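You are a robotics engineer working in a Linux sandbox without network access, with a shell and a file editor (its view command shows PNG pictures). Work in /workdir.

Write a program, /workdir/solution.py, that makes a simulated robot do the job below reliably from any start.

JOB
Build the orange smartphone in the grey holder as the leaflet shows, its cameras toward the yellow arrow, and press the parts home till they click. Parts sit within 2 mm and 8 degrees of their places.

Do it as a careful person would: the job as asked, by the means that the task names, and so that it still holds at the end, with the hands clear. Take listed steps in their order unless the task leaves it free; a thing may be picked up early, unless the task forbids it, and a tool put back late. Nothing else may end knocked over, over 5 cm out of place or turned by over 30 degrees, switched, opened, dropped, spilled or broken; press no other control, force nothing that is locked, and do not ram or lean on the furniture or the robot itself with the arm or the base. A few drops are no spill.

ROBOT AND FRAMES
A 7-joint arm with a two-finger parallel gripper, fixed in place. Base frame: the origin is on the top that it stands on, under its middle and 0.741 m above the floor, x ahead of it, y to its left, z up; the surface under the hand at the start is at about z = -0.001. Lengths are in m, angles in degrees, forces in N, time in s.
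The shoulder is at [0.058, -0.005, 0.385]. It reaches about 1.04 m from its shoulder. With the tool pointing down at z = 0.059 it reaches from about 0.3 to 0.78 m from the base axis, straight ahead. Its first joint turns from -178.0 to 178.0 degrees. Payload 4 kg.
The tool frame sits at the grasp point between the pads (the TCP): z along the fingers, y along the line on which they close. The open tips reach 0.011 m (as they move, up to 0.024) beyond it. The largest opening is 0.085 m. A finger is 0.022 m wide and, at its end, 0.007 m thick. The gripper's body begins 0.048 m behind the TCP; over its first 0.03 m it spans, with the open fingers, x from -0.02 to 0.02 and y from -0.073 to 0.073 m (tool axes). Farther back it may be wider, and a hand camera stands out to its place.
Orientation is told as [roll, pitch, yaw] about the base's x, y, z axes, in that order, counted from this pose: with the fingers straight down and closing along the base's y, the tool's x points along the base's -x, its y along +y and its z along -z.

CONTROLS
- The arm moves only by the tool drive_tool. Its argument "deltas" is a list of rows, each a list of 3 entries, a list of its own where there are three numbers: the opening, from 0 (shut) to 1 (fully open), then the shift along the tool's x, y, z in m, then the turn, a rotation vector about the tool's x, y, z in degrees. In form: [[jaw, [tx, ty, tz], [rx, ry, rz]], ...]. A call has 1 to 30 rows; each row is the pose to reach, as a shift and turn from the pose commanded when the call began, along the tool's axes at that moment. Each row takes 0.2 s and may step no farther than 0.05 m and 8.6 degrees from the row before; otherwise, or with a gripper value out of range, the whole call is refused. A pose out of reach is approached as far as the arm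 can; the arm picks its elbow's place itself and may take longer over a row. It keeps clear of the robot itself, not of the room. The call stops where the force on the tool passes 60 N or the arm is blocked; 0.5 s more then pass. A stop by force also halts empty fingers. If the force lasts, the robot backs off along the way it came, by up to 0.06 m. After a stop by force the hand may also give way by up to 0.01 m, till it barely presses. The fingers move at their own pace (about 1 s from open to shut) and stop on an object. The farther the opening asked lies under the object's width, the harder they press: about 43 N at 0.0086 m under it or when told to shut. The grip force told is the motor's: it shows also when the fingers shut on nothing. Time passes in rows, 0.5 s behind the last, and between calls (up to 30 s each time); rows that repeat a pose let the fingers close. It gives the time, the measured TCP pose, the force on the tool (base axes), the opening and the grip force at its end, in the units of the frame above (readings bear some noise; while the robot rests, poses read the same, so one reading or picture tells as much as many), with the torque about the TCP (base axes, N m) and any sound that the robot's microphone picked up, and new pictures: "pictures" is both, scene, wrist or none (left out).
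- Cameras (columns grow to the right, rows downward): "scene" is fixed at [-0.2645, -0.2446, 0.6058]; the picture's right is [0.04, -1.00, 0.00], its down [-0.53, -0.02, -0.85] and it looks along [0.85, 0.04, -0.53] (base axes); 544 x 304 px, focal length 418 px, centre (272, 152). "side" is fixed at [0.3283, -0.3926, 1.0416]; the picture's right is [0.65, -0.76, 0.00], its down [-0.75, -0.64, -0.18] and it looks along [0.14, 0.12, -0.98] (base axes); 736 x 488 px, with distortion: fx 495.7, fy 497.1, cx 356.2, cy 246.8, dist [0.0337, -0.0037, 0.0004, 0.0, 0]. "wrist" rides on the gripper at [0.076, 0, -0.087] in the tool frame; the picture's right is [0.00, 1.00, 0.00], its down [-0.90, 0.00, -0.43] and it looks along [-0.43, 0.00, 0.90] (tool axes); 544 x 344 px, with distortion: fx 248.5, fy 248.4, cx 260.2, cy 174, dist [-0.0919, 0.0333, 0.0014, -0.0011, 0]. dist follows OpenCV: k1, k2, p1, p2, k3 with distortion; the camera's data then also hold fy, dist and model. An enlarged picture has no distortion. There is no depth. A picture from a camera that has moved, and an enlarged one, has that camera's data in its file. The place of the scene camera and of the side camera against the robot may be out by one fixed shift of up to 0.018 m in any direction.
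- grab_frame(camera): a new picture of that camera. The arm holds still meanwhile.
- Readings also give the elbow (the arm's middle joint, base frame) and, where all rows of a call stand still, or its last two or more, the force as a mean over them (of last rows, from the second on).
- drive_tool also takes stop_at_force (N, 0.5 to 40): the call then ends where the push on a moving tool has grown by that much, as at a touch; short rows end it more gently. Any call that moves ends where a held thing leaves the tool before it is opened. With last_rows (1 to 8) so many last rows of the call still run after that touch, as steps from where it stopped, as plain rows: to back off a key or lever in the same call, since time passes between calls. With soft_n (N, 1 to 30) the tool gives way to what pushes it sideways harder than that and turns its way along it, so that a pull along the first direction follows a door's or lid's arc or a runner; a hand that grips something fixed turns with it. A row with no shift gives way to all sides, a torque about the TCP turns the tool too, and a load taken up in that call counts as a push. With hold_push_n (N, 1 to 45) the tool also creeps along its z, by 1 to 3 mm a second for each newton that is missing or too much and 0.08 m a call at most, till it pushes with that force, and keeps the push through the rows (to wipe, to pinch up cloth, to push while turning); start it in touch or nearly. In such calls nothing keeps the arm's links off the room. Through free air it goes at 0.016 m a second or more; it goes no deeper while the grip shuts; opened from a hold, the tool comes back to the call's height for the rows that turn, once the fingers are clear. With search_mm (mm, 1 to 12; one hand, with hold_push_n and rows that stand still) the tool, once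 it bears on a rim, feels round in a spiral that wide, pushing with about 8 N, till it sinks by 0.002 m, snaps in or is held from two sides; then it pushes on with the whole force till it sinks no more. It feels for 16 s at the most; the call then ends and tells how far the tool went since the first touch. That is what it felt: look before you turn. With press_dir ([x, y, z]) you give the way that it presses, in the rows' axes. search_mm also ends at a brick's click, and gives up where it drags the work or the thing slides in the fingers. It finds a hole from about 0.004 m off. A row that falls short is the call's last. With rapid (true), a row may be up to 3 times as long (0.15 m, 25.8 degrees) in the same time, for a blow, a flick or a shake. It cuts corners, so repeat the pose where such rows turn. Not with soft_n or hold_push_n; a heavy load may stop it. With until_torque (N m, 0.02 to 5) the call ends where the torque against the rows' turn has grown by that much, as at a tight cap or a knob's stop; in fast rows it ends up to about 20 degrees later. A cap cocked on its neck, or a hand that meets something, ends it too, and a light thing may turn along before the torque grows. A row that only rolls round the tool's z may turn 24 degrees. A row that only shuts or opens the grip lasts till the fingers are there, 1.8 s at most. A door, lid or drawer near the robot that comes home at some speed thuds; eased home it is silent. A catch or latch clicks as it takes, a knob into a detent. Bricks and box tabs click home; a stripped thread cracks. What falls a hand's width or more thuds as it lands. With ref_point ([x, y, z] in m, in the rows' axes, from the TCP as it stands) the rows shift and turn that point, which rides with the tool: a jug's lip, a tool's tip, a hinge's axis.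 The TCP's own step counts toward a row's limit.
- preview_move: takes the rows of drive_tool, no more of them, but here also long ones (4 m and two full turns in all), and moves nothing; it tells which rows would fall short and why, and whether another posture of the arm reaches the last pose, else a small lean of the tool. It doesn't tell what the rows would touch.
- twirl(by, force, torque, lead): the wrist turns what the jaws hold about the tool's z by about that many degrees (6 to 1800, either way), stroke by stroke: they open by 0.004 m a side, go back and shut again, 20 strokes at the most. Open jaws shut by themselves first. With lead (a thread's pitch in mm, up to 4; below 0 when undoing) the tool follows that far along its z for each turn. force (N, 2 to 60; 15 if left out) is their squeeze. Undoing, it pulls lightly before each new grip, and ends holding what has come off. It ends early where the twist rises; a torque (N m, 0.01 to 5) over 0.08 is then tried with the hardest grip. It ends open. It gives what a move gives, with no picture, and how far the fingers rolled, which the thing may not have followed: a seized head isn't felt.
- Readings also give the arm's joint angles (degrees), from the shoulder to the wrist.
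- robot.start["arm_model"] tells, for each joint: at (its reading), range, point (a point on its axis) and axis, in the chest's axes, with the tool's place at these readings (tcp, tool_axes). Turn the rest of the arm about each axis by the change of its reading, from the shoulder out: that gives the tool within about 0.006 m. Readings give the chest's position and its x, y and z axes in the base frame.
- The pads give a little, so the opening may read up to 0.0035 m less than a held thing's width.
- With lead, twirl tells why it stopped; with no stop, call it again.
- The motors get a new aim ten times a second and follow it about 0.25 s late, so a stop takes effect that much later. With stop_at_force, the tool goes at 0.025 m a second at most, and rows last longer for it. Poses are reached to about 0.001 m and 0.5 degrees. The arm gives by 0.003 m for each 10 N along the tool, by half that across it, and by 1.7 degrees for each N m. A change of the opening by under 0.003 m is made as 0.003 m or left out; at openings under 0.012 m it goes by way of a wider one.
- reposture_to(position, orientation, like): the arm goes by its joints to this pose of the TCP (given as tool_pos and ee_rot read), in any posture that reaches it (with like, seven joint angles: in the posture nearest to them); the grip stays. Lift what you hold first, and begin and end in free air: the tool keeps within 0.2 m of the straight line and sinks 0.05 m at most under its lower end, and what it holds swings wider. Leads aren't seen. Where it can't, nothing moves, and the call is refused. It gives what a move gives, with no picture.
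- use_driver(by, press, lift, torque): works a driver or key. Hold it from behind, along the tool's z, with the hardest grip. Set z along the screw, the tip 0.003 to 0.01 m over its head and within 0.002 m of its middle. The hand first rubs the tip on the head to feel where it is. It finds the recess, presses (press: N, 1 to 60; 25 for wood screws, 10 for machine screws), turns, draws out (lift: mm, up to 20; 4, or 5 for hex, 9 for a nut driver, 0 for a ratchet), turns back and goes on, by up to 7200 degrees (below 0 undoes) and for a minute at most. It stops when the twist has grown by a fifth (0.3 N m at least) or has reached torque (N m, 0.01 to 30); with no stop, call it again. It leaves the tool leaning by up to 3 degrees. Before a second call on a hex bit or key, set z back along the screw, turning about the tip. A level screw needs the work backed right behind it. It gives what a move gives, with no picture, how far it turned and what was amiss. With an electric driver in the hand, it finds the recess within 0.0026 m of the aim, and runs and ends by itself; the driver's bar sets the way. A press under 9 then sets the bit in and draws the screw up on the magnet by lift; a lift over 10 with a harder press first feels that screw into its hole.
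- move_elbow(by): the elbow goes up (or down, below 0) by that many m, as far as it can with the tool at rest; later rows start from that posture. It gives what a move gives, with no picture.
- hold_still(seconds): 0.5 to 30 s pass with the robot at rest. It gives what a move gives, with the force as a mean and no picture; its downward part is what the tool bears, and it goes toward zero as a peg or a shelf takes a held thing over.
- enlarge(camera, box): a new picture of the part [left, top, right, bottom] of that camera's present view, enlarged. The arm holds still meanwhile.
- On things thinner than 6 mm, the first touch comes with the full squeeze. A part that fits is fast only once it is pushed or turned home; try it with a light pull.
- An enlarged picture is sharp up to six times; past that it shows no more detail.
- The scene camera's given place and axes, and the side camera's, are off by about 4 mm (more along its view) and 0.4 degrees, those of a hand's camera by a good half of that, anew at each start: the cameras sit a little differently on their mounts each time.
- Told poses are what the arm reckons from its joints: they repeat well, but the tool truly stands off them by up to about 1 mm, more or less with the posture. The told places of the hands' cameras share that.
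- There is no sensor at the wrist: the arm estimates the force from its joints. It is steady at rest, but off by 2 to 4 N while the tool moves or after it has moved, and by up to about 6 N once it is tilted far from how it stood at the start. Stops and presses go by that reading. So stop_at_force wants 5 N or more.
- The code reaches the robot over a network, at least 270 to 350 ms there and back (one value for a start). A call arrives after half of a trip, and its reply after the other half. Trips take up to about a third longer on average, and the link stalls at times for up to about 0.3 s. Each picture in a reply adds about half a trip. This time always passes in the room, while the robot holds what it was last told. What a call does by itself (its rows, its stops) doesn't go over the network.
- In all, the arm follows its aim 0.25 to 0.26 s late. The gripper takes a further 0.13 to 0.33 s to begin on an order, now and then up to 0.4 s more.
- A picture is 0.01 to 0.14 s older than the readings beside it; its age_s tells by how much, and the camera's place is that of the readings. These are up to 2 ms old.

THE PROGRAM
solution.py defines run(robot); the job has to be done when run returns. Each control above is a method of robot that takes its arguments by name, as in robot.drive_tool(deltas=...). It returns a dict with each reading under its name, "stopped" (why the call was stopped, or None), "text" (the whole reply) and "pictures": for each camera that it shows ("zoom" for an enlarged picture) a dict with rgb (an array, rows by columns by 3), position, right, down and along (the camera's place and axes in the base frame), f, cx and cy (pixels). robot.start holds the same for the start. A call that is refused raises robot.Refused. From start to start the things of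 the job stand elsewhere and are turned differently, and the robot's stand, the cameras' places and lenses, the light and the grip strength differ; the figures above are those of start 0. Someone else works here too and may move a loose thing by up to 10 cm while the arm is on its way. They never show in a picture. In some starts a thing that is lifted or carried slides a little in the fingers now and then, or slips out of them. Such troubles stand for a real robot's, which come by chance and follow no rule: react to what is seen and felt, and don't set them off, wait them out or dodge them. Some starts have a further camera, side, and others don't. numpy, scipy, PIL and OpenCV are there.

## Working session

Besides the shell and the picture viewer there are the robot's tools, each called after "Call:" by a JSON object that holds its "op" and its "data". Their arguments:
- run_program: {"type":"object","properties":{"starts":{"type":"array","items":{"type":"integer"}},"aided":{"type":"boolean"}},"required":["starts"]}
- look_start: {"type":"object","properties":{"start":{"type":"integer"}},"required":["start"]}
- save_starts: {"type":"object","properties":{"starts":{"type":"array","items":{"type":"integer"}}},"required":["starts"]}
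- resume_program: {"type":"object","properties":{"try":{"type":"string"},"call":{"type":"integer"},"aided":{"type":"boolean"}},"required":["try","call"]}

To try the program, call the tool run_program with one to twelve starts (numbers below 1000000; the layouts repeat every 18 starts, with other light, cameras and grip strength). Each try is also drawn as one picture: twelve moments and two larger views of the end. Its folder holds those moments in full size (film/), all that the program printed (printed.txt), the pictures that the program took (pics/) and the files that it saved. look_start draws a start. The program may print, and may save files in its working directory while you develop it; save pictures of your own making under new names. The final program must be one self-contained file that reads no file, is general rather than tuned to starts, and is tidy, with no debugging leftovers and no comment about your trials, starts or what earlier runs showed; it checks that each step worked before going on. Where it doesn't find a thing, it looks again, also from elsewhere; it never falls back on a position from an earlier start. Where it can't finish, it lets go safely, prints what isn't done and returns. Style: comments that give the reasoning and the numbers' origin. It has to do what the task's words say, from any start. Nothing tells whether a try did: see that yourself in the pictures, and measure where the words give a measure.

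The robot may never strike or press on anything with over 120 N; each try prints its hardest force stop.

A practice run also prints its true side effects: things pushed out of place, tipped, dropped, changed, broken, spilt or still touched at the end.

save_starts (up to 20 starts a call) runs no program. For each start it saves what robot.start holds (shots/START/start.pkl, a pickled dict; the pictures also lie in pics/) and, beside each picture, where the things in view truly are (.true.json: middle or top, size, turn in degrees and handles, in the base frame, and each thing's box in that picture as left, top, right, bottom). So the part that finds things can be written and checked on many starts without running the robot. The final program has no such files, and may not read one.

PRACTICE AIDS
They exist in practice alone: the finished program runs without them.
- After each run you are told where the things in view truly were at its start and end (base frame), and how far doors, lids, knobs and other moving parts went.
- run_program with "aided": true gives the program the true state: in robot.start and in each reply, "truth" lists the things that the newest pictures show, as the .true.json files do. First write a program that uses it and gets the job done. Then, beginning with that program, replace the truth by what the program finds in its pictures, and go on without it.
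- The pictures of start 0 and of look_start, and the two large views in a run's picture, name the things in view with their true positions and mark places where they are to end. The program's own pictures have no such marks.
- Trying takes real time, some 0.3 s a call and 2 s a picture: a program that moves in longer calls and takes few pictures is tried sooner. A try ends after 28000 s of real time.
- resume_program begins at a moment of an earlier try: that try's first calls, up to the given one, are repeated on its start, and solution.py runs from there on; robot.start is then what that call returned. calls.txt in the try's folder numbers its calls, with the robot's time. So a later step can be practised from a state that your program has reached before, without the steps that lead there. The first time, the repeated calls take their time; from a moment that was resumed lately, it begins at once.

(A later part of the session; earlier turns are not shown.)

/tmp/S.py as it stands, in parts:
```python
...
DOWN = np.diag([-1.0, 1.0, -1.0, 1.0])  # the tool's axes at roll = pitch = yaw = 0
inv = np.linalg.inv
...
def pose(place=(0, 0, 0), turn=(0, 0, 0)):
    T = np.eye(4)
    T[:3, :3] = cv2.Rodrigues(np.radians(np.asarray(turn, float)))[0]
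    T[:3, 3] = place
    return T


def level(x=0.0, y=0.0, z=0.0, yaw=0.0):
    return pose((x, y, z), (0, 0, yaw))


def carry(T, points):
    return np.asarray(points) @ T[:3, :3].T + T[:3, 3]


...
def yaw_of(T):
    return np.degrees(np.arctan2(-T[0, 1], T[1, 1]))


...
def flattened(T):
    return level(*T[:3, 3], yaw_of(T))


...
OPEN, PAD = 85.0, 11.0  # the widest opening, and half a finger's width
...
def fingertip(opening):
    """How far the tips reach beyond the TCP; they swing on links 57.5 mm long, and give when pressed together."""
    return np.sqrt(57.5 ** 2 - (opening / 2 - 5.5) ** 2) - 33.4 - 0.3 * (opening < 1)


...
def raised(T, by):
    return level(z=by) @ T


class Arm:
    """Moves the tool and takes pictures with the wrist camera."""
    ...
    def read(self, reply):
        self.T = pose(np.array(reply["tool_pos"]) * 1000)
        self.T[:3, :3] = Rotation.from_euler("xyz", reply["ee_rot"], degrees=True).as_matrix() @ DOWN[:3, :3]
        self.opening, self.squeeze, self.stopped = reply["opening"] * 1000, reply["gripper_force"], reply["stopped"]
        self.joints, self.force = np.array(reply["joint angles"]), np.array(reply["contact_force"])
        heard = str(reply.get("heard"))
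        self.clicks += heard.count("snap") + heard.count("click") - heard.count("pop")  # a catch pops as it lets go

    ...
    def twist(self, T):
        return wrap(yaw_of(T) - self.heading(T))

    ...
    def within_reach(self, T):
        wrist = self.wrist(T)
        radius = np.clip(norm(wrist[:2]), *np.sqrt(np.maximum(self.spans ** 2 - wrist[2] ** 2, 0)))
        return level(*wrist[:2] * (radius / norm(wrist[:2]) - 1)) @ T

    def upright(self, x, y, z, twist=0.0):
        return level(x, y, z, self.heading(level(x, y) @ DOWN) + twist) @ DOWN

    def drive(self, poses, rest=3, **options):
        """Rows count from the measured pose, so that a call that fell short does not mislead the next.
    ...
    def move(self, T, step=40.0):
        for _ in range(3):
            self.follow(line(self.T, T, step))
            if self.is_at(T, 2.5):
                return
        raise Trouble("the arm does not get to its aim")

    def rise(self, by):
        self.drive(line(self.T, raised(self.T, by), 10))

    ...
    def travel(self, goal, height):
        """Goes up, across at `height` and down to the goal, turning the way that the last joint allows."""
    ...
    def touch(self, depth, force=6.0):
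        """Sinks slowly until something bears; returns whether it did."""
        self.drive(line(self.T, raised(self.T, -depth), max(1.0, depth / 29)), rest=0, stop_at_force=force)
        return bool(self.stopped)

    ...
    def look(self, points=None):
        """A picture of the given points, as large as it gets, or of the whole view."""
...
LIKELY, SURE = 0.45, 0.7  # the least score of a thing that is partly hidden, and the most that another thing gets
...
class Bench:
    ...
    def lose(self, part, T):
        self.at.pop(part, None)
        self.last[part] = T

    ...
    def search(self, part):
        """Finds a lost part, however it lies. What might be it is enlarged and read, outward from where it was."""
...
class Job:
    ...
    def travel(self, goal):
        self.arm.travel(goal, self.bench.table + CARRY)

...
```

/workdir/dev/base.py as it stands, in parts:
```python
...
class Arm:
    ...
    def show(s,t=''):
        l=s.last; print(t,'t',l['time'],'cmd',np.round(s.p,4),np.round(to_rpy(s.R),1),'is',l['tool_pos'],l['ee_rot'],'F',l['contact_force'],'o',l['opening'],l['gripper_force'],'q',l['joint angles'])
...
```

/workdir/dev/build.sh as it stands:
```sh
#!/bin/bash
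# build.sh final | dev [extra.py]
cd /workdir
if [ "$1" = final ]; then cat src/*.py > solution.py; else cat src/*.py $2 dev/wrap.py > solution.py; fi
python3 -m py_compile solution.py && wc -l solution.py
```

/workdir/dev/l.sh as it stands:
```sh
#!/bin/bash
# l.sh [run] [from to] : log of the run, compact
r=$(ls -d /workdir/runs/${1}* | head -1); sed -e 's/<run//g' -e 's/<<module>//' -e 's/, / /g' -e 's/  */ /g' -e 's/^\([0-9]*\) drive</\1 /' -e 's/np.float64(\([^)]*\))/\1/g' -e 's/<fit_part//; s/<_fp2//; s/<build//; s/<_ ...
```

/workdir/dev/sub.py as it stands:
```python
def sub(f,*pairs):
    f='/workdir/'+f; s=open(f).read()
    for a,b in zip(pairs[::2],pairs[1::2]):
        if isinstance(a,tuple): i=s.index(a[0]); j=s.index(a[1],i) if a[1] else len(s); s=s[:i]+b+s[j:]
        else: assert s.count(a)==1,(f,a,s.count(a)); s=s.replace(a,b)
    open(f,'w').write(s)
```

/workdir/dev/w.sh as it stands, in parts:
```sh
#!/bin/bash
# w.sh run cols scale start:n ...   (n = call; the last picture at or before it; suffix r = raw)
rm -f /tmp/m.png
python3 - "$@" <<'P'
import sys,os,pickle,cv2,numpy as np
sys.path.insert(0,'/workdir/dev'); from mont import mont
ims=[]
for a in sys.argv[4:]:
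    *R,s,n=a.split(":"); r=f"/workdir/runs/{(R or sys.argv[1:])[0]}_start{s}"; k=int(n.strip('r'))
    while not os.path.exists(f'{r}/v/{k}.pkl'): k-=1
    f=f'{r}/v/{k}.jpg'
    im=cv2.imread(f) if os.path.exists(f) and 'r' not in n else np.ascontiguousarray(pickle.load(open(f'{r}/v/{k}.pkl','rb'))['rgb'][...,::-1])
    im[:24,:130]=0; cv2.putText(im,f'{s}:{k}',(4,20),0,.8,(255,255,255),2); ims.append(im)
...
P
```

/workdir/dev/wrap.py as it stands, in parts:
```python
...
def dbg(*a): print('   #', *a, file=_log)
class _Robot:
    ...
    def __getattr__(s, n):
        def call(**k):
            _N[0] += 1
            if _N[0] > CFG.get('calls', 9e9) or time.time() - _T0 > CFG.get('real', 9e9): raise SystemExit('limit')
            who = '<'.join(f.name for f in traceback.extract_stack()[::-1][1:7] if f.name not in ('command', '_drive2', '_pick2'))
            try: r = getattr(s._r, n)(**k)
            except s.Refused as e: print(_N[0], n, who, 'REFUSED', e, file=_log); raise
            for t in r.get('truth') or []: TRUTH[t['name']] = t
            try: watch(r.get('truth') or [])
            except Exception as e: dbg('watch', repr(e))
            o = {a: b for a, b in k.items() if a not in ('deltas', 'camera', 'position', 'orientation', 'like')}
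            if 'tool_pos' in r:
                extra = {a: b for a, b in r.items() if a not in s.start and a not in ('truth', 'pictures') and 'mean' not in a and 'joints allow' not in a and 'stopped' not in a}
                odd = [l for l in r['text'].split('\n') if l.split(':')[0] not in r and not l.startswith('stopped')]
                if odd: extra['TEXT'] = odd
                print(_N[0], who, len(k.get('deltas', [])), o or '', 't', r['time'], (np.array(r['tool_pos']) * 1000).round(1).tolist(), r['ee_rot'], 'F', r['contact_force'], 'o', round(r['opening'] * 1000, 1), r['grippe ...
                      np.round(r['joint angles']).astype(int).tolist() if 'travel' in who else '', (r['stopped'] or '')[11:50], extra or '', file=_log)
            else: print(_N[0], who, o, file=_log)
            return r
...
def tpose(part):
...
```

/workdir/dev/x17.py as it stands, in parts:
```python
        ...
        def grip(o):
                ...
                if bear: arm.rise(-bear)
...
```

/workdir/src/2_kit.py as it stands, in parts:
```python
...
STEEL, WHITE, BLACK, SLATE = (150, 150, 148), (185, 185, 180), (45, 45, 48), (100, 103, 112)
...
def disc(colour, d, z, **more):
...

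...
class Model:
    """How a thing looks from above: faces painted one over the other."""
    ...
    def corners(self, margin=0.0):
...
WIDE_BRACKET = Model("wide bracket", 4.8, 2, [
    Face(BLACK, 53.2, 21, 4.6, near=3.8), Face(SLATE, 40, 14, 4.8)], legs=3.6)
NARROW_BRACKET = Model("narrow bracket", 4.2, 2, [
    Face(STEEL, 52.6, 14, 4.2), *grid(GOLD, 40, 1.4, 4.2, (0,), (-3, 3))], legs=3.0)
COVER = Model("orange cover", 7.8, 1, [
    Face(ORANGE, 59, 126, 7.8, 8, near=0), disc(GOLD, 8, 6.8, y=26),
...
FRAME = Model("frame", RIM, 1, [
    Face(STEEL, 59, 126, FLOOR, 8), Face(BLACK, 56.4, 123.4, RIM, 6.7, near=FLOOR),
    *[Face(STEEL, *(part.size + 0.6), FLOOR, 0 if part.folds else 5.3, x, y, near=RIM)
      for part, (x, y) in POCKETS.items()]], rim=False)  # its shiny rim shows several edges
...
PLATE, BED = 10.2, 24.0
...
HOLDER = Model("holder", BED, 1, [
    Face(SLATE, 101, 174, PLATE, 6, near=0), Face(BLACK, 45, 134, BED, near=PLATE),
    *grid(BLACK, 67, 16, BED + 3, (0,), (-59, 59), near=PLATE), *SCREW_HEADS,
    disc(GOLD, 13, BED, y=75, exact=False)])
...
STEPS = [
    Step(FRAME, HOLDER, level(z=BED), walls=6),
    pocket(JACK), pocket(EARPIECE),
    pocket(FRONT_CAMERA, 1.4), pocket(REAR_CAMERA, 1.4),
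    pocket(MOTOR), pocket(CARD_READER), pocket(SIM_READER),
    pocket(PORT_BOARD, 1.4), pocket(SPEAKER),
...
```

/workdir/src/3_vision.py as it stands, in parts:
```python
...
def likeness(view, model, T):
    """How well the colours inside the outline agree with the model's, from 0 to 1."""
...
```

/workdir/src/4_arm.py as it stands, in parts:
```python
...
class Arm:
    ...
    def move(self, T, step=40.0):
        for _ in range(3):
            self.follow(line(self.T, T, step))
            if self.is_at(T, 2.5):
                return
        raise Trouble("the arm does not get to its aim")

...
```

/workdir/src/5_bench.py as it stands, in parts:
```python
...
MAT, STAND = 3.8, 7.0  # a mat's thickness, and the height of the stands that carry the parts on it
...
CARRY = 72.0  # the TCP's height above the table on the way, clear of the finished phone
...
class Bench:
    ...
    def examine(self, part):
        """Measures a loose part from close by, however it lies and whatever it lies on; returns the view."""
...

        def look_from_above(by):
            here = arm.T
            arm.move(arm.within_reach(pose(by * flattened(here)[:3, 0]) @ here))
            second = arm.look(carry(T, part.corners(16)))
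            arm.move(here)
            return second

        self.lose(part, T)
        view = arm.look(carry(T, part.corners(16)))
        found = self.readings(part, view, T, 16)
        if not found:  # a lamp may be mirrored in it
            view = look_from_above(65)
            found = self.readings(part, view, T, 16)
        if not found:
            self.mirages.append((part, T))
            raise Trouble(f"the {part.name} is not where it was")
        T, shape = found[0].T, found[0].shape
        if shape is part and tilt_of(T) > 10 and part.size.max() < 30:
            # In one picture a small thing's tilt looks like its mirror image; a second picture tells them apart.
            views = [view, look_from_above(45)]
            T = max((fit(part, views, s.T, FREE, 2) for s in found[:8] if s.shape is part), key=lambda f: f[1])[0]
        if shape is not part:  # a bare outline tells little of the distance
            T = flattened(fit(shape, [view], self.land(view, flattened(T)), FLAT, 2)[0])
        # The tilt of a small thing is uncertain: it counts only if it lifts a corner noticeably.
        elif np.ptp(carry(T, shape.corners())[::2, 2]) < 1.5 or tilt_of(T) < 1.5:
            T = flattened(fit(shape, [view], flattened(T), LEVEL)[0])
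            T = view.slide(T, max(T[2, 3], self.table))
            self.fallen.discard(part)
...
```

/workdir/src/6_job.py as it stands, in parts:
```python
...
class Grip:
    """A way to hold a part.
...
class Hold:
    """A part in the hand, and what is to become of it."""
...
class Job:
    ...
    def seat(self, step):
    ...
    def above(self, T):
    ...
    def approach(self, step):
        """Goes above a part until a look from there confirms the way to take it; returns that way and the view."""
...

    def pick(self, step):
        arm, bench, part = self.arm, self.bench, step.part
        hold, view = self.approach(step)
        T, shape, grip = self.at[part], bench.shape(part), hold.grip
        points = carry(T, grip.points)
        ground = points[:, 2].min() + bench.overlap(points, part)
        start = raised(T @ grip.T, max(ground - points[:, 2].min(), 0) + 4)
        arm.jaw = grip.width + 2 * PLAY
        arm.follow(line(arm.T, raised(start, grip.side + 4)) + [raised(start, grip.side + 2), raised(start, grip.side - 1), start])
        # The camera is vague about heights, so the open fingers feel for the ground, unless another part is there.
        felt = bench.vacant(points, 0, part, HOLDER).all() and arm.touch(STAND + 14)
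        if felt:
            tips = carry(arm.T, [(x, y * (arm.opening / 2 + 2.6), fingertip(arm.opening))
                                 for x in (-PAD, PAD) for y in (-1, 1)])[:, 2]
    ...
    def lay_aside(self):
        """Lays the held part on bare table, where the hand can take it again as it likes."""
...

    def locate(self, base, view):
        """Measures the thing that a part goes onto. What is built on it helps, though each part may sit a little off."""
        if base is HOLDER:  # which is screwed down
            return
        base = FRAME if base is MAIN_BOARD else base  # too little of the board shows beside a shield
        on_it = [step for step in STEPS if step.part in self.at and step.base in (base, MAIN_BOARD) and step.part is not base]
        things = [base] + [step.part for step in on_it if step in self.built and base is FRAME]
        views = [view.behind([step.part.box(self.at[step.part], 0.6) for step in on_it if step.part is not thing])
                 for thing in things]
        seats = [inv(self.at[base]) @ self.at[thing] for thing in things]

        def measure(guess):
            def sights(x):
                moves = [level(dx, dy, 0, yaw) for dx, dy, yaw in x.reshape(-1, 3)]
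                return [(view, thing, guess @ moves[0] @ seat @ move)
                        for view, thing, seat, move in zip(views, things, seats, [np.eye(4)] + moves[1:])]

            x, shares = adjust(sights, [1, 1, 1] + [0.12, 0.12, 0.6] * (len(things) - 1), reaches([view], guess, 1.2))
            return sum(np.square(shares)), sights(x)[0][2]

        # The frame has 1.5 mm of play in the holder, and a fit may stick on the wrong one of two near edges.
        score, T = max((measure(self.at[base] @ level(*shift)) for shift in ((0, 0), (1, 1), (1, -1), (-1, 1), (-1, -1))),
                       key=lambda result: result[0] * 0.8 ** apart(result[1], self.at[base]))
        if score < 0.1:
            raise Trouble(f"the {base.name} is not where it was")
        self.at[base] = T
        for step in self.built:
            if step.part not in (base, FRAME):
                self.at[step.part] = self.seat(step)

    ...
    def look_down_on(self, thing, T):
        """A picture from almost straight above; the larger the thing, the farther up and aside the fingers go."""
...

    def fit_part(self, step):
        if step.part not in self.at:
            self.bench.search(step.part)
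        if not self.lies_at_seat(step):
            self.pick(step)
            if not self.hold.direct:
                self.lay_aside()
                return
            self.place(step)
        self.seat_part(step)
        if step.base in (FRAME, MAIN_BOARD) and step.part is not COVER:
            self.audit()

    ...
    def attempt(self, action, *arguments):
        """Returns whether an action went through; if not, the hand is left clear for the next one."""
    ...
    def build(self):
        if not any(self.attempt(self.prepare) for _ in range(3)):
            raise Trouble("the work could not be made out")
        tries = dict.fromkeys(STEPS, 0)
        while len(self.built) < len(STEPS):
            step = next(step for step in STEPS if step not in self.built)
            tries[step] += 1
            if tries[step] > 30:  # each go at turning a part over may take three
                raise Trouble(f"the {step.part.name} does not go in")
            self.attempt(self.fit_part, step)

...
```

View /tmp/m.png

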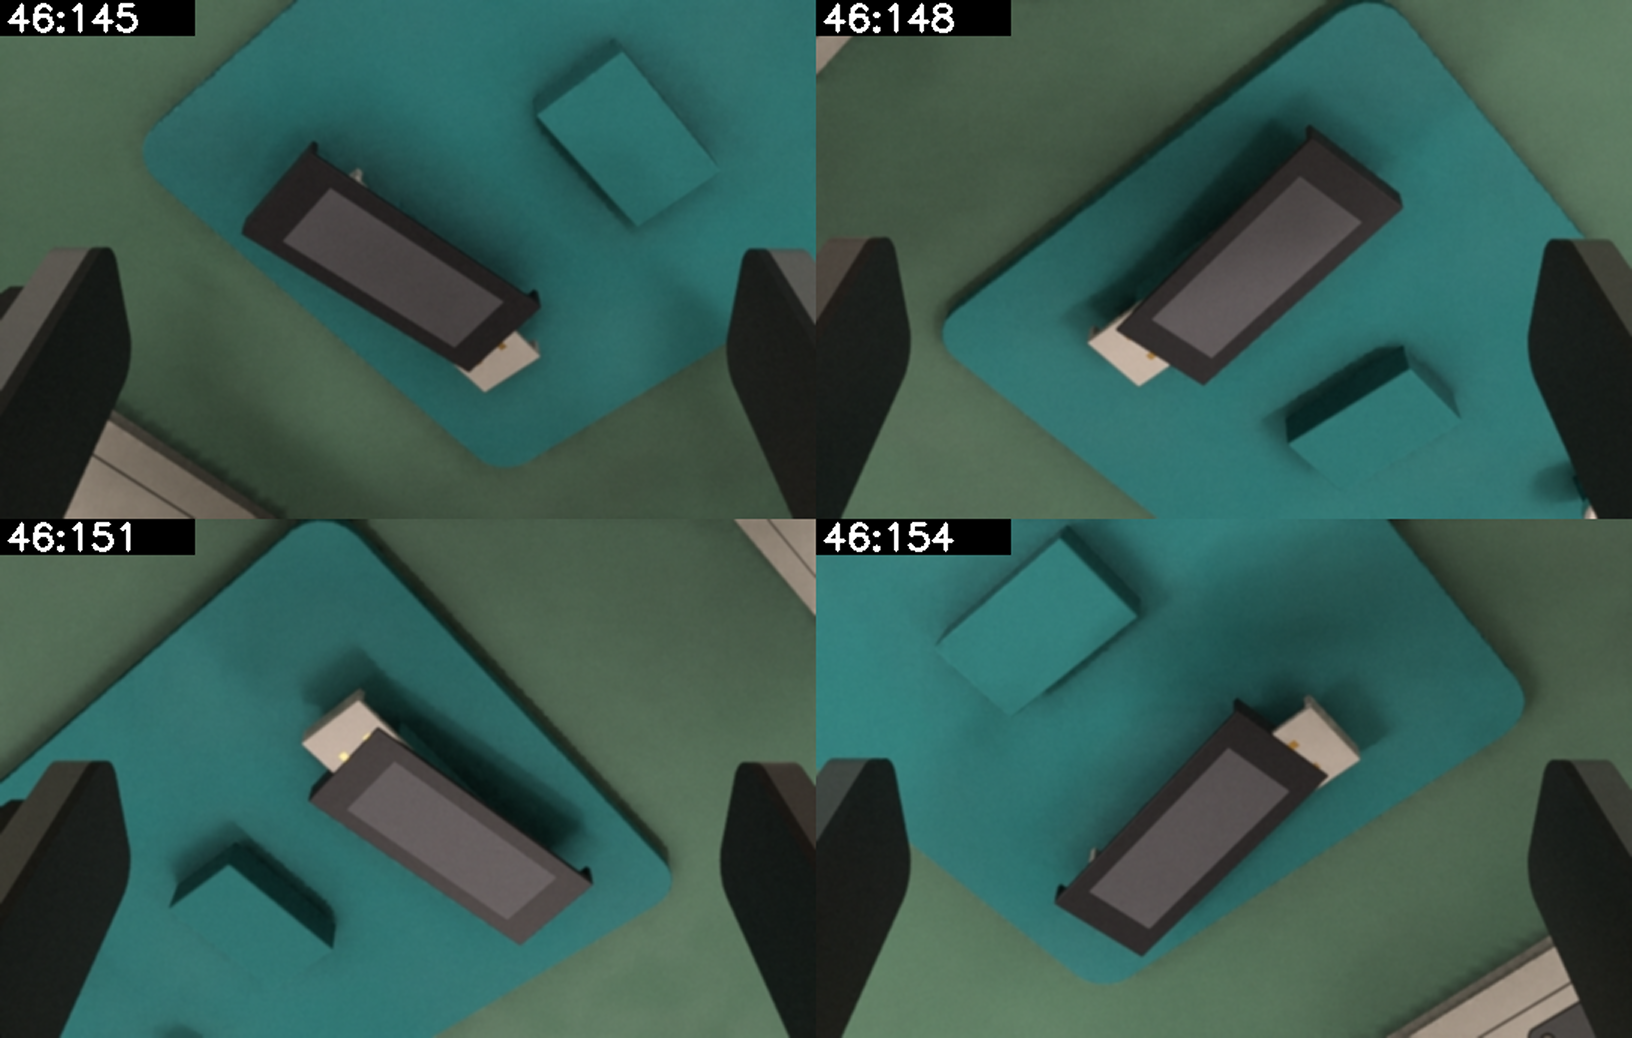

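```bash
cd /workdir; python3 - <<'E'
exec(open('dev/sub.py').read())
sub('src/5_bench.py','''        def look_from_above(by):
            here = arm.T
            arm.move(arm.within_reach(pose(by * flattened(here)[:3, 0]) @ here))
''','''        def look_from_above(aside):
            here = arm.T
            ahead = 45 + np.clip(carry(inv(here), T[:3, 3])[0], -45, 0)
            arm.move(arm.within_reach(pose(flattened(here)[:3, :2] @ (ahead, aside)) @ here))
''','look_from_above(65)','look_from_above(45)','look_from_above(45)]','look_from_above(-20)]')
E
grep -n "look_from_above" src/5_bench.py
cat > dev/pair2.txt <<'E'
W, N = WIDE_BRACKET, NARROW_BRACKET
def rel(tag):
    arm.look(carry(tpose(N)[0], N.corners(25)))
    dbg('TEST', _N[0], tag, 'o %.1f %.0fN' % (arm.opening, arm.squeeze), 'rel', show(inv(tpose(W)[0]) @ tpose(N)[0]), 'W', show(tpose(W)[0]), tpose(W)[1], tpose(N)[1])
arm.jaw = OPEN
job.travel(arm.upright(*job.at[W][:2, 3], bench.table + CARRY)); bench.examine(W); rel('start')
T = flattened(job.at[W]); d = inv(tpose(W)[0]) @ tpose(N)[0]
off = (tpose(N)[0] - tpose(W)[0])[:3, 3]; off[2] = 0
M = pose(off / 2) @ T
H = min((level(*M[:2, 3], bench.table + MAT + 2 + fingertip(62), yaw_of(T) + y) @ DOWN for y in (90, -90)), key=lambda H: abs(arm.twist(H)))
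arm.jaw = 72
job.travel(raised(H, 15)); arm.move(H); rel('around')
for k in range(3):
    arm.grip(45); rel('squeezed')
    arm.drive([arm.T] * 25); rel('held')
    arm.grip(68); rel('open')
arm.grip(45); arm.rise(30); rel('lifted')
arm.rise(-29); arm.grip(72); arm.rise(40); rel('end')
E
echo '{"tries":16,"real":2700,"calls":1600,"only":["frame","wide"],"groups":{"46":["code","pair2.txt"]}}' > dev/cfg.json; rm -f STOP; dev/build.sh dev dev/x17.py
```

```text
232:        def look_from_above(aside):
244:            view = look_from_above(45)
252:            views = [view, look_from_above(-20)]
2033 solution.py
```

```bash
cd /workdir; python3 - <<'E'
exec(open('dev/sub.py').read())
sub('src/5_bench.py','''ahead = 45 + np.clip(carry(inv(here), T[:3, 3])[0], -45, 0)''','''ahead = 45 - np.clip(carry(inv(here), T[:3, 3])[0], 0, 45)''','look_from_above(45)','look_from_above(50)','look_from_above(-20)','look_from_above(-35)')
E
sed -n 228,256p src/5_bench.py; cat dev/cfg.json; dev/build.sh dev dev/x17.py
```

```text
    def examine(self, part):
        """Measures a loose part from close by, however it lies and whatever it lies on; returns the view."""
        arm, T = self.arm, self.at[part]

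        def look_from_above(aside):
            here = arm.T
            ahead = 45 - np.clip(carry(inv(here), T[:3, 3])[0], 0, 45)
            arm.move(arm.within_reach(pose(flattened(here)[:3, :2] @ (ahead, aside)) @ here))
            second = arm.look(carry(T, part.corners(16)))
            arm.move(here)
            return second

        self.lose(part, T)
        view = arm.look(carry(T, part.corners(16)))
        found = self.readings(part, view, T, 16)
        if not found:  # a lamp may be mirrored in it
            view = look_from_above(50)
            found = self.readings(part, view, T, 16)
        if not found:
            self.mirages.append((part, T))
            raise Trouble(f"the {part.name} is not where it was")
        T, shape = found[0].T, found[0].shape
        if shape is part and tilt_of(T) > 10 and part.size.max() < 30:
            # In one picture a small thing's tilt looks like its mirror image; a second picture tells them apart.
            views = [view, look_from_above(-35)]
            T = max((fit(part, views, s.T, FREE, 2) for s in found[:8] if s.shape is part), key=lambda f: f[1])[0]
        if shape is not part:  # a bare outline tells little of the distance
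            T = flattened(fit(shape, [view], self.land(view, flattened(T)), FLAT, 2)[0])
        # The tilt of a small thing is uncertain: it counts only if it lifts a corner noticeably.
{"tries":16,"real":2700,"calls":1600,"only":["frame","wide"],"groups":{"46":["code","pair2.txt"]}}
2033 solution.py
```

Call:
{"op": "run_program", "data": {"starts": [46], "aided": true}}

```text
start 46: the program ran to its end; ended at 148 s after 80 calls; force stops 0; side effects: none; picture: runs/069_start46/film.png
truly, at the start (base frame, m): small phone frame middle [0.422, 0.079, 0.006], turned -144.0 degrees; phone earpiece middle [0.552, -0.049, 0.005], turned -144.0 degrees; headphone jack middle [0.625, 0.004, 0.006], turned -144.0 degrees; sim reader middle [0.514, 0.078, 0.005], turned -144.0 degrees; memory card reader middle [0.551, 0.105, 0.005], turned -144.0 degrees; vibration motor middle [0.482, 0.123, 0.005], turned -144.0 degrees; phone loudspeaker middle [0.256, -0.144, 0.006], turned -138.0 degrees; rear camera middle [0.515, -0.076, 0.006], turned -144.0 degrees; front camera middle [0.59, -0.022, 0.006], turned -144.0 degrees; small main board middle [0.494, -0.017, 0.005], turned -144.0 degrees; large shield middle [0.551, 0.025, 0.005], turned -144.0 degrees; small shield middle [0.591, 0.054, 0.005], turned -144.0 degrees; charging port board middle [0.483, 0.186, 0.006], turned -144.0 degrees; small phone battery middle [0.201, -0.093, 0.006], turned -138.0 degrees; wide board bracket middle [0.334, -0.276, 0.004], turned -129.0 degrees; narrow antenna bracket middle [0.34, -0.27, 0.003], turned -138.0 degrees
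truly, at the end (base frame, m): small phone frame middle [0.422, 0.079, 0.006], turned -144.0 degrees; phone earpiece middle [0.552, -0.049, 0.005], turned -144.0 degrees; headphone jack middle [0.625, 0.004, 0.006], turned -144.0 degrees; sim reader middle [0.514, 0.078, 0.005], turned -144.0 degrees; memory card reader middle [0.551, 0.105, 0.005], turned -144.0 degrees; vibration motor middle [0.482, 0.123, 0.005], turned -144.0 degrees; phone loudspeaker middle [0.256, -0.144, 0.006], turned -138.0 degrees; rear camera middle [0.515, -0.076, 0.006], turned -144.0 degrees; small main board middle [0.494, -0.017, 0.005], turned -144.0 degrees; large shield middle [0.551, 0.025, 0.005], turned -144.0 degrees; small shield middle [0.591, 0.054, 0.005], turned -144.0 degrees; charging port board middle [0.483, 0.186, 0.006], turned -144.0 degrees; small phone battery middle [0.201, -0.093, 0.006], turned -138.0 degrees; wide board bracket middle [0.336, -0.274, 0.003], turned -129.0 degrees; narrow antenna bracket middle [0.341, -0.276, 0.003], turned -128.0 degrees; orange phone cover middle [0.164, -0.327, -0.003], turned -57.0 degrees
calls 80 real 126 cpu 9
```

```bash
cd /workdir; ls runs | tail -5; grep TEST runs/069_start46/log.txt | cut -c1-200; dev/w.sh 069 3 1 $(grep TEST runs/069_start46/log.txt | awk '{print "46:"$3"r"}' | sed -n '1p;2p;3p;5p;12p;13p')
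```

```text
065_start72
065_start73
065_start74
065_start76
069_start46
   # TEST 50 start o 85.2 0N rel [-8.44, 0.89, 0.0, -9.0, 0.0] W [334.0, -276.0, 1.0, -129.0, 0.0] 2 0
   # TEST 54 around o 72.5 0N rel [-8.44, 0.89, 0.0, -9.0, 0.0] W [334.0, -276.0, 1.0, -129.0, 0.0] 2 0
   # TEST 56 squeezed o 55.9 42N rel [-3.0, 5.29, 0.0, 0.0, 0.0] W [336.0, -273.0, 1.0, -129.0, 0.0] 1 1
   # TEST 58 held o 54.5 36N rel [-1.59, 5.14, 0.0, 0.0, 0.0] W [336.0, -274.0, 1.0, -129.0, 0.0] 1 1
   # TEST 60 open o 68.4 0N rel [-1.59, 5.14, 0.0, 1.0, 0.0] W [336.0, -274.0, 1.0, -129.0, 0.0] 1 0
   # TEST 62 squeezed o 54.5 36N rel [-1.59, 5.14, 0.0, 1.0, 0.0] W [336.0, -274.0, 1.0, -129.0, 0.0] 0 0
   # TEST 64 held o 54.5 36N rel [-1.59, 5.14, 0.0, 1.0, 0.0] W [336.0, -274.0, 1.0, -129.0, 0.0] 0 0
   # TEST 66 open o 67.9 0N rel [-1.59, 5.14, 0.0, 1.0, 0.0] W [336.0, -274.0, 1.0, -129.0, 0.0] 1 0
   # TEST 68 squeezed o 54.5 36N rel [-1.59, 5.14, 0.0, 1.0, 0.0] W [336.0, -274.0, 1.0, -129.0, 0.0] 1 0
   # TEST 70 held o 54.5 37N rel [-1.59, 5.14, 0.0, 1.0, 0.0] W [336.0, -274.0, 1.0, -129.0, 0.0] 1 0
   # TEST 72 open o 67.9 0N rel [-1.59, 5.14, 0.0, 1.0, 0.0] W [336.0, -274.0, 1.0, -129.0, 0.0] 1 0
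   # TEST 75 lifted o 54.5 37N rel [-1.59, 5.14, -1.0, 1.0, 0.0] W [336.0, -273.0, 31.0, -129.0, 0.0] 1 0
   # TEST 79 end o 72.0 0N rel [-1.59, 5.14, 0.0, 1.0, 0.0] W [336.0, -274.0, 1.0, -129.0, 0.0] 1 0
```

View /tmp/m.png

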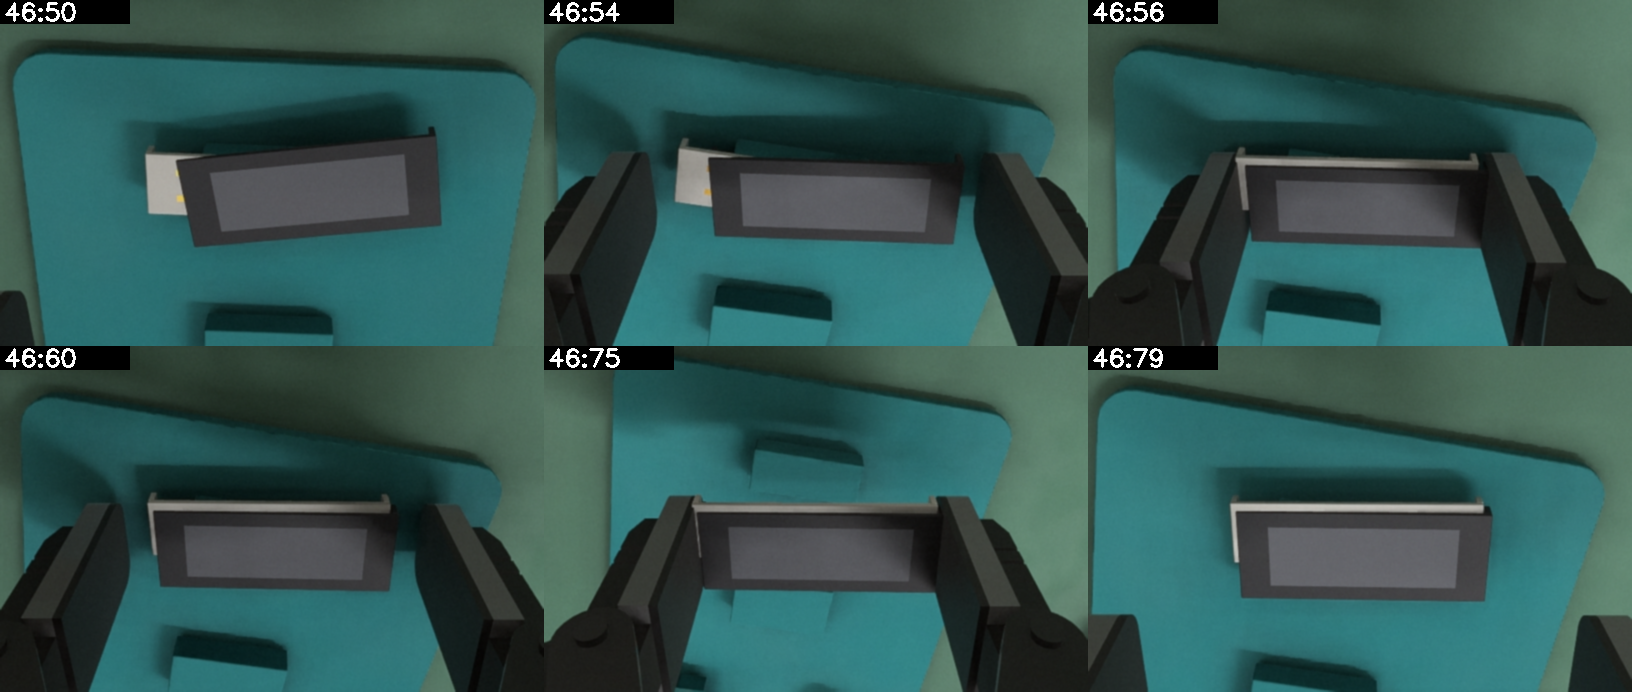

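```bash
cd /workdir
python3 - <<'E'
exec(open('dev/sub.py').read())
sub('src/2_kit.py','''COVER = Model(''','''BRACKET_PATCH = Model("patch of the narrow bracket", 4.2, 0, [disc(STEEL, 3.5, 4.2)])
COVER = Model(''')
sub('src/6_job.py','''    def pick(self, step):
        arm, bench, part = self.arm, self.bench, step.part
        hold, view = self.approach(step)
''','''    def pick(self, step):
        self.take(*self.approach(step))

    def take(self, hold, view):
        arm, bench, part = self.arm, self.bench, hold.part
''','''    def locate(self, base, view):''','''    def unhook(self):
        """Frees the narrow bracket, if it is hooked under a leg of the wide one.

        Pulling them apart takes some 40 N, and levering a tenth of that. So the narrow one's far end
        is stood in a corner of the holder, and the wide one is swung off it.
        """
        arm, bench, wide = self.arm, self.bench, WIDE_BRACKET
        if wide not in self.at:
            bench.search(wide)
        self.look_down_on(wide, self.at[wide])
        view, (long, broad) = bench.examine(wide), wide.size / 2
        steel, end, side = max((likeness(view, BRACKET_PATCH, self.at[wide] @ level(end * (long + 4), side * 7)), end, side)
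                               for end in (1, -1) for side in (1, -1))
        if steel > LIKELY:
            # The pads take only the 4 mm of the legs that the narrow bracket's end does not swing past.
            grips = [Grip(2 * long, level(yaw=90 * way), -way * side * (broad + PAD - 4), 0, 0.3) for way in (1, -1)]
            # The corner's rim passes inside the wide bracket's far leg.
            corners = [self.at[HOLDER] @ level(yaw=yaw) @ level(-end * (70 - long), -side * (27 - broad), BED) for yaw in (90, -90)]
            joint = level(end * long, side * 4)
            swing = [joint @ level(yaw=end * side * angle) @ inv(joint) for angle in range(0, 121, 5)]
            grip, corner = min(itertools.product(grips, corners), key=lambda way: max(
                abs(arm.twist(T @ way[0].T)) for T in [self.at[wide], *(way[1] @ swing)]))
            arm.jaw = OPEN
            self.travel(self.above(self.at[wide] @ grip.T))
            self.take(Hold(wide, grip, 0), bench.examine(wide))
            self.travel(raised(corner @ grip.T, 9))
            arm.touch(14)
            arm.rise(3.5)  # the first 2.5 mm only unload the joints
            arm.drive(list(arm.T @ inv(grip.T) @ swing @ grip.T), stop_at_force=30)
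            bench.lose(NARROW_BRACKET, corner)
            self.lay_aside()
        bench.search(NARROW_BRACKET)

    def locate(self, base, view):''',
'''    def fit_part(self, step):
''','''    def fit_part(self, step):
        for other in STEPS[1:] if step.part is FRAME else ():
            if other.part in self.at and (abs(carry(inv(self.seat(step)), self.at[other.part][:3, 3])) < (35, 70, 5)).all():
                self.pick(other)
                self.lay_aside()
''','''        tries = dict.fromkeys(STEPS, 0)
''','''        for _ in range(3):
            if NARROW_BRACKET not in self.at:
                self.attempt(self.unhook)
        tries = dict.fromkeys(STEPS, 0)
''')
E
sed -n '/forced drops/,/^def tpose/p' dev/wrap.py
cat >> dev/wrap.py <<'E'
def _rel(s, tag):
    if TRUTH:
        W, N = WIDE_BRACKET, NARROW_BRACKET
        s.look(carry(s.T @ level(z=22), W.corners(45)))
        dbg('TEST', _N[0], tag, 'rel', show(inv(tpose(W)[0]) @ tpose(N)[0]), 'W', show(tpose(W)[0]), tpose(W)[1], tpose(N)[1])
_drive3 = Arm.drive
def _drive4(s, poses, *a, **k):
    if k.get('stop_at_force') == 30: _rel(s, 'before')
    _drive3(s, poses, *a, **k)
    if k.get('stop_at_force') == 30: _rel(s, 'after')
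Arm.drive = _drive4
E
sed -i "s/('command', '_drive2', '_pick2')/('command', '_drive2', '_pick2', '_drive4')/; s/\[::-1\]\[1:7\]/[::-1][1:8]/" dev/wrap.py
echo '{"tries":6,"real":900,"calls":1600,"only":["frame","bracket"]}' > dev/cfg.json; dev/build.sh dev dev/x17.py
```

```text
# forced drops for testing the recovery: cfg "drop" = chance per first carry
_rng = np.random.default_rng(); _DROP = [None, set()]
_drive = Arm.drive; _pick = Job.pick
def _pick2(s, step):
    _DROP[0] = None
    if step not in _DROP[1] and _rng.random() < CFG.get('drop', 0):
        _DROP[1].add(step); _DROP[0] = int(_rng.choice([_rng.integers(2, 8), _rng.integers(8, 24), _rng.integers(8, 24), _rng.integers(24, 45)]))
    _pick(s, step)
def _drive2(s, poses, rest=3, **o):
    if _DROP[0] is not None and s.holds() and s.opening > s.jaw + 5 and len(poses) > 1:
        if _DROP[0] < len(poses):
            k, _DROP[0] = _DROP[0], None; dbg('RES drop')
            steps = [inv(s.T) @ T for T in (poses + poses[-1:] * 3)[:k + 4]]
            s.command('drive_tool', True, deltas=[[(s.jaw if j <= k else min(s.opening + 8, OPEN)) / OPEN, (S[:3, 3] / 1000).tolist(), turn_of(S).tolist()] for j, S in enumerate(steps)])
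            s.stopped = 'the held thing left the tool'; raise Trouble('forced')
        _DROP[0] -= len(poses)
    _drive(s, poses, rest, **o)
if CFG.get('drop'): Arm.drive = _drive2; Job.pick = _pick2
# truth watch (aided runs only)
_JOB = []; _ji = Job.__init__; _SEEN = {}
def _ji2(s, r): _ji(s, r); _JOB[:] = [s]
Job.__init__ = _ji2
def tname(part): return next((n for n in TRUTH if all(w in n.split() for w in part.name.split())), None)
def tpose(part):
2087 solution.py
```

Call:
{"op": "run_program", "data": {"starts": [46,28], "aided": true}}

```text
start 46: the program ran to its end; ended at 785 s after 251 calls; force stops 0; side effects: none; picture: runs/070_start46/film.png
truly, at the start (base frame, m): small phone frame middle [0.422, 0.079, 0.006], turned -144.0 degrees; phone earpiece middle [0.552, -0.049, 0.005], turned -144.0 degrees; headphone jack middle [0.625, 0.004, 0.006], turned -144.0 degrees; sim reader middle [0.514, 0.078, 0.005], turned -144.0 degrees; memory card reader middle [0.551, 0.105, 0.005], turned -144.0 degrees; vibration motor middle [0.482, 0.123, 0.005], turned -144.0 degrees; phone loudspeaker middle [0.256, -0.144, 0.006], turned -138.0 degrees; rear camera middle [0.515, -0.076, 0.006], turned -144.0 degrees; front camera middle [0.59, -0.022, 0.006], turned -144.0 degrees; small main board middle [0.494, -0.017, 0.005], turned -144.0 degrees; large shield middle [0.551, 0.025, 0.005], turned -144.0 degrees; small shield middle [0.591, 0.054, 0.005], turned -144.0 degrees; charging port board middle [0.483, 0.186, 0.006], turned -144.0 degrees; small phone battery middle [0.201, -0.093, 0.006], turned -138.0 degrees; wide board bracket middle [0.334, -0.276, 0.004], turned -129.0 degrees; narrow antenna bracket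 middle [0.34, -0.27, 0.003], turned -138.0 degrees
truly, at the end (base frame, m): small phone frame middle [0.422, 0.079, 0.006], turned -144.0 degrees; phone earpiece middle [0.552, -0.049, 0.005], turned -144.0 degrees; headphone jack middle [0.625, 0.004, 0.006], turned -144.0 degrees; sim reader middle [0.514, 0.078, 0.005], turned -144.0 degrees; memory card reader middle [0.551, 0.105, 0.005], turned -144.0 degrees; vibration motor middle [0.482, 0.123, 0.005], turned -144.0 degrees; phone loudspeaker middle [0.256, -0.144, 0.006], turned -138.0 degrees; rear camera middle [0.515, -0.076, 0.006], turned -144.0 degrees; small main board middle [0.494, -0.017, 0.005], turned -144.0 degrees; large shield middle [0.551, 0.025, 0.005], turned -144.0 degrees; small shield middle [0.591, 0.054, 0.005], turned -144.0 degrees; charging port board middle [0.483, 0.186, 0.006], turned -144.0 degrees; small phone battery middle [0.201, -0.093, 0.006], turned -138.0 degrees; wide board bracket middle [0.296, 0.13, -0.004], turned -111.0 degrees; narrow antenna bracket middle [0.302, 0.142, -0.005], turned -123.0 degrees; orange phone cover middle [0.164, -0.327, -0.003], turned -57.0 degrees
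calls 252 real 901 cpu 473

start 28: the program ran to its end; ended at 778 s after 254 calls; force stops 0; side effects: none; picture: runs/070_start28/film.png
truly, at the start (base frame, m): small phone frame middle [0.422, 0.079, 0.009], turned -144.0 degrees; phone earpiece middle [0.552, -0.049, 0.009], turned -144.0 degrees; headphone jack middle [0.625, 0.004, 0.009], turned -144.0 degrees; sim reader middle [0.514, 0.078, 0.009], turned -144.0 degrees; memory card reader middle [0.551, 0.105, 0.009], turned -144.0 degrees; vibration motor middle [0.482, 0.123, 0.009], turned -144.0 degrees; phone loudspeaker middle [0.256, -0.144, 0.009], turned -138.0 degrees; rear camera middle [0.515, -0.076, 0.01], turned -144.0 degrees; front camera middle [0.59, -0.022, 0.009], turned -144.0 degrees; small main board middle [0.494, -0.017, 0.008], turned -144.0 degrees; large shield middle [0.551, 0.025, 0.008], turned -144.0 degrees; small shield middle [0.591, 0.054, 0.008], turned -144.0 degrees; charging port board middle [0.483, 0.186, 0.009], turned -144.0 degrees; small phone battery middle [0.201, -0.093, 0.009], turned -138.0 degrees; wide board bracket middle [0.334, -0.276, 0.007], turned -129.0 degrees; narrow antenna bracket middle [0.34, -0.27, 0.006], turned -138.0 degrees
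truly, at the end (base frame, m): small phone frame middle [0.422, 0.079, 0.009], turned -144.0 degrees; phone earpiece middle [0.552, -0.049, 0.009], turned -144.0 degrees; headphone jack middle [0.625, 0.004, 0.009], turned -144.0 degrees; sim reader middle [0.514, 0.078, 0.009], turned -144.0 degrees; memory card reader middle [0.551, 0.105, 0.009], turned -144.0 degrees; vibration motor middle [0.482, 0.123, 0.009], turned -144.0 degrees; phone loudspeaker middle [0.256, -0.144, 0.009], turned -138.0 degrees; rear camera middle [0.515, -0.076, 0.01], turned -144.0 degrees; front camera middle [0.59, -0.022, 0.009], turned -144.0 degrees; small main board middle [0.494, -0.017, 0.008], turned -144.0 degrees; large shield middle [0.551, 0.025, 0.008], turned -144.0 degrees; small shield middle [0.591, 0.054, 0.008], turned -144.0 degrees; charging port board middle [0.483, 0.186, 0.009], turned -144.0 degrees; small phone battery middle [0.201, -0.093, 0.009], turned -138.0 degrees; wide board bracket middle [0.297, 0.129, -0.001], turned -111.0 degrees; narrow antenna bracket middle [0.302, 0.14, -0.002], turned -122.0 degrees
calls 255 real 902 cpu 475
```

```bash
cd /workdir; n=$(grep -m1 unhook runs/070_start46/log.txt | cut -d' ' -f1); dev/l.sh 070_start46 $n $((n+32)) | grep -v readings| cut -c1-190; grep TEST runs/070_start28/log.txt;  dev/w.sh 070 2 1.3 $(for s in 46 28; do grep TEST runs/070_start$s/log.txt | awk -v s=$s '{print s":"$3"r"}' | head -2; done)
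```

```text
130 look<look_down_on<unhook<attempt {box: [146 31 367 170]}
131 look<examine<g<unhook<attempt {box: [138 25 374 174]}
 # RES examine 131 0 [333.7 -276.24 3.12 -128.28 2.63]
132 follow<travel<travel<unhook 18 t 217.9 [320.9 -264.3 65.1] [2.5 0.1 141.7] F [-0.1 0.5 -0.8] o 85.2 0.0 [-46 46 -3 122 21 14 -15] 
133 look<examine<g<unhook<attempt {box: [184 108 333 202]}
 # RES examine 133 0 [334.22 -275.71 2.3 -128.31 2.4]
134 follow<take<unhook<attempt 7 t 221.1 [321.1 -264.3 26.7] [2.4 -1.0 141.7] F [0.6 -1.8 0.1] o 58.3 0.0 
135 touch<take<unhook<attempt 22 {stop_at_force: 6.0} t 224.8 [321.2 -264.6 17.0] [2.3 -1.0 141.7] F [0.6 1.2 0.5] o 58.3 0.1 row 14 
136 jog<settle<take<unhook 6 t 226.8 [320.6 -264.3 22.1] [2.4 -1.0 141.7] F [-1.1 -0.2 -1.3] o 58.3 0.0 
137 jog<settle<take<unhook 8 t 229.2 [321.8 -264.6 22.5] [2.4 -1.0 141.7] F [0.3 0.3 0.3] o 58.3 0.0 
138 jog<settle<take<unhook 6 t 231.2 [321.7 -264.5 22.6] [2.4 -1.0 141.7] F [0.1 0.7 -0.3] o 58.3 0.0 
139 jog<settle<take<unhook 6 t 233.3 [321.7 -264.5 22.6] [2.4 -1.0 141.7] F [-0.1 -0.6 0.2] o 58.3 0.2 
140 jog<settle<take<unhook 6 t 235.3 [321.8 -264.6 21.0] [2.4 -1.0 141.7] F [0.4 0.9 -0.9] o 58.3 0.1 
141 jog<settle<take<unhook 6 t 237.3 [321.3 -264.3 22.4] [2.4 -1.0 141.7] F [0.6 -0.8 0.1] o 58.3 0.0 
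142 grip<take<unhook<attempt 1 t 238.8 [321.3 -264.3 22.5] [2.4 -1.0 141.7] F [0.6 -0.8 0.1] o 55.2 0.0 
143 grip<take<unhook<attempt 1 t 240.5 [321.5 -264.4 23.6] [2.4 -0.9 141.7] F [-1.9 1.6 4.4] o 53.3 37.5 
144 take<unhook<attempt 9 t 243.1 [321.4 -264.7 64.3] [2.4 -1.0 141.7] F [-0.1 0.4 -1.8] o 53.3 37.9 
145 follow<travel<travel<unhook 16 t 247.1 [383.3 -139.5 65.0] [0.3 0.1 -136.1] F [-1.8 -1.8 0.9] o 53.3 37.6 [-34 46 -15 125 49 15 20] 
146 follow<move<travel<travel 4 t 248.8 [383.3 -138.2 46.2] [-0.2 -0.2 -136.1] F [-0.6 -0.7 0.0] o 53.3 37.6 [-32 49 -12 124 50 12 18] 
147 touch<unhook<attempt 15 {stop_at_force: 6.0} t 251.9 [383.9 -138.1 39.5] [0.0 0.0 -136.1] F [-0.4 -0.8 -1.3] o 53.3 37.6 row 11 
148 rise<unhook<attempt 4 t 253.5 [383.8 -137.9 43.5] [-0.4 -0.2 -136.1] F [0.1 -1.8 0.0] o 53.3 37.6 
149 look<_rel<unhook<attempt {box: [69 65 454 308]}
 # TEST 149 before rel [-12.77 0.97 -3.0 -11.0 0.0] W [396.0 -126.0 23.0 -47.0 0.0] 2 5
150 unhook<attempt 28 {stop_at_force: 30} t 260.4 [350.1 -89.5 43.4] [0.4 -0.2 103.8] F [0.1 -1.2 -0.5] o 53.3 37.8 
151 look<_rel<unhook<attempt {box: [69 65 454 308]}
 # TEST 151 after rel [-13.12 0.98 -3.0 -11.0 0.0] W [354.0 -106.0 23.0 -167.0 0.0] 2 5
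152 follow<travel<lay_aside<unhook 13 t 270.6 [279.5 135.8 65.8] [-0.3 0.2 158.8] F [-0.5 -0.8 -0.5] o 53.3 37.8 [30 44 -2 143 -13 -7 -40] 
153 follow<move<travel<lay_aside 4 t 272.2 [280.1 135.8 27.5] [0.2 -0.2 158.8] F [-0.6 0.6 0.0] o 53.3 37.1 [29 52 -4 141 -12 -13 -40] 
154 touch<lay_aside<unhook<attempt 25 {stop_at_force: 6.0} t 276.6 [280.4 136.2 13.8] [0.2 -0.2 158.8] F [1.0 -1.4 -0.1] o 53.3 37.5 row 18 
155 grip<let_go<lay_aside<unhook 1 t 278.4 [280.4 136.2 13.7] [0.3 -0.2 158.8] F [1.1 -0.8 -0.7] o 57.6 0.0 
156 let_go<lay_aside<unhook<attempt 5 t 280.2 [280.2 136.3 27.1] [0.2 -0.2 158.8] F [1.4 0.1 -1.6] o 57.6 0.0 
157 follow<travel<oversee<tiles 24 t 285.8 [394.4 -127.4 310.6] [0.0 0.0 69.3] F [-0.4 1.0 -1.2] o 0.0 29.9 [10 15 38 112 -11 57 -77] 
158 look<oversee<tiles<search<g<unhook {box: [0 0 544 344]}
   # TEST 159 before rel [-12.75, 1.19, -3.0, -11.0, 0.0] W [395.0, -128.0, 26.0, -46.0, 0.0] 2 5
   # TEST 161 after rel [-12.13, 0.96, -2.0, -11.0, 0.0] W [354.0, -108.0, 27.0, -166.0, 0.0] 2 3
```

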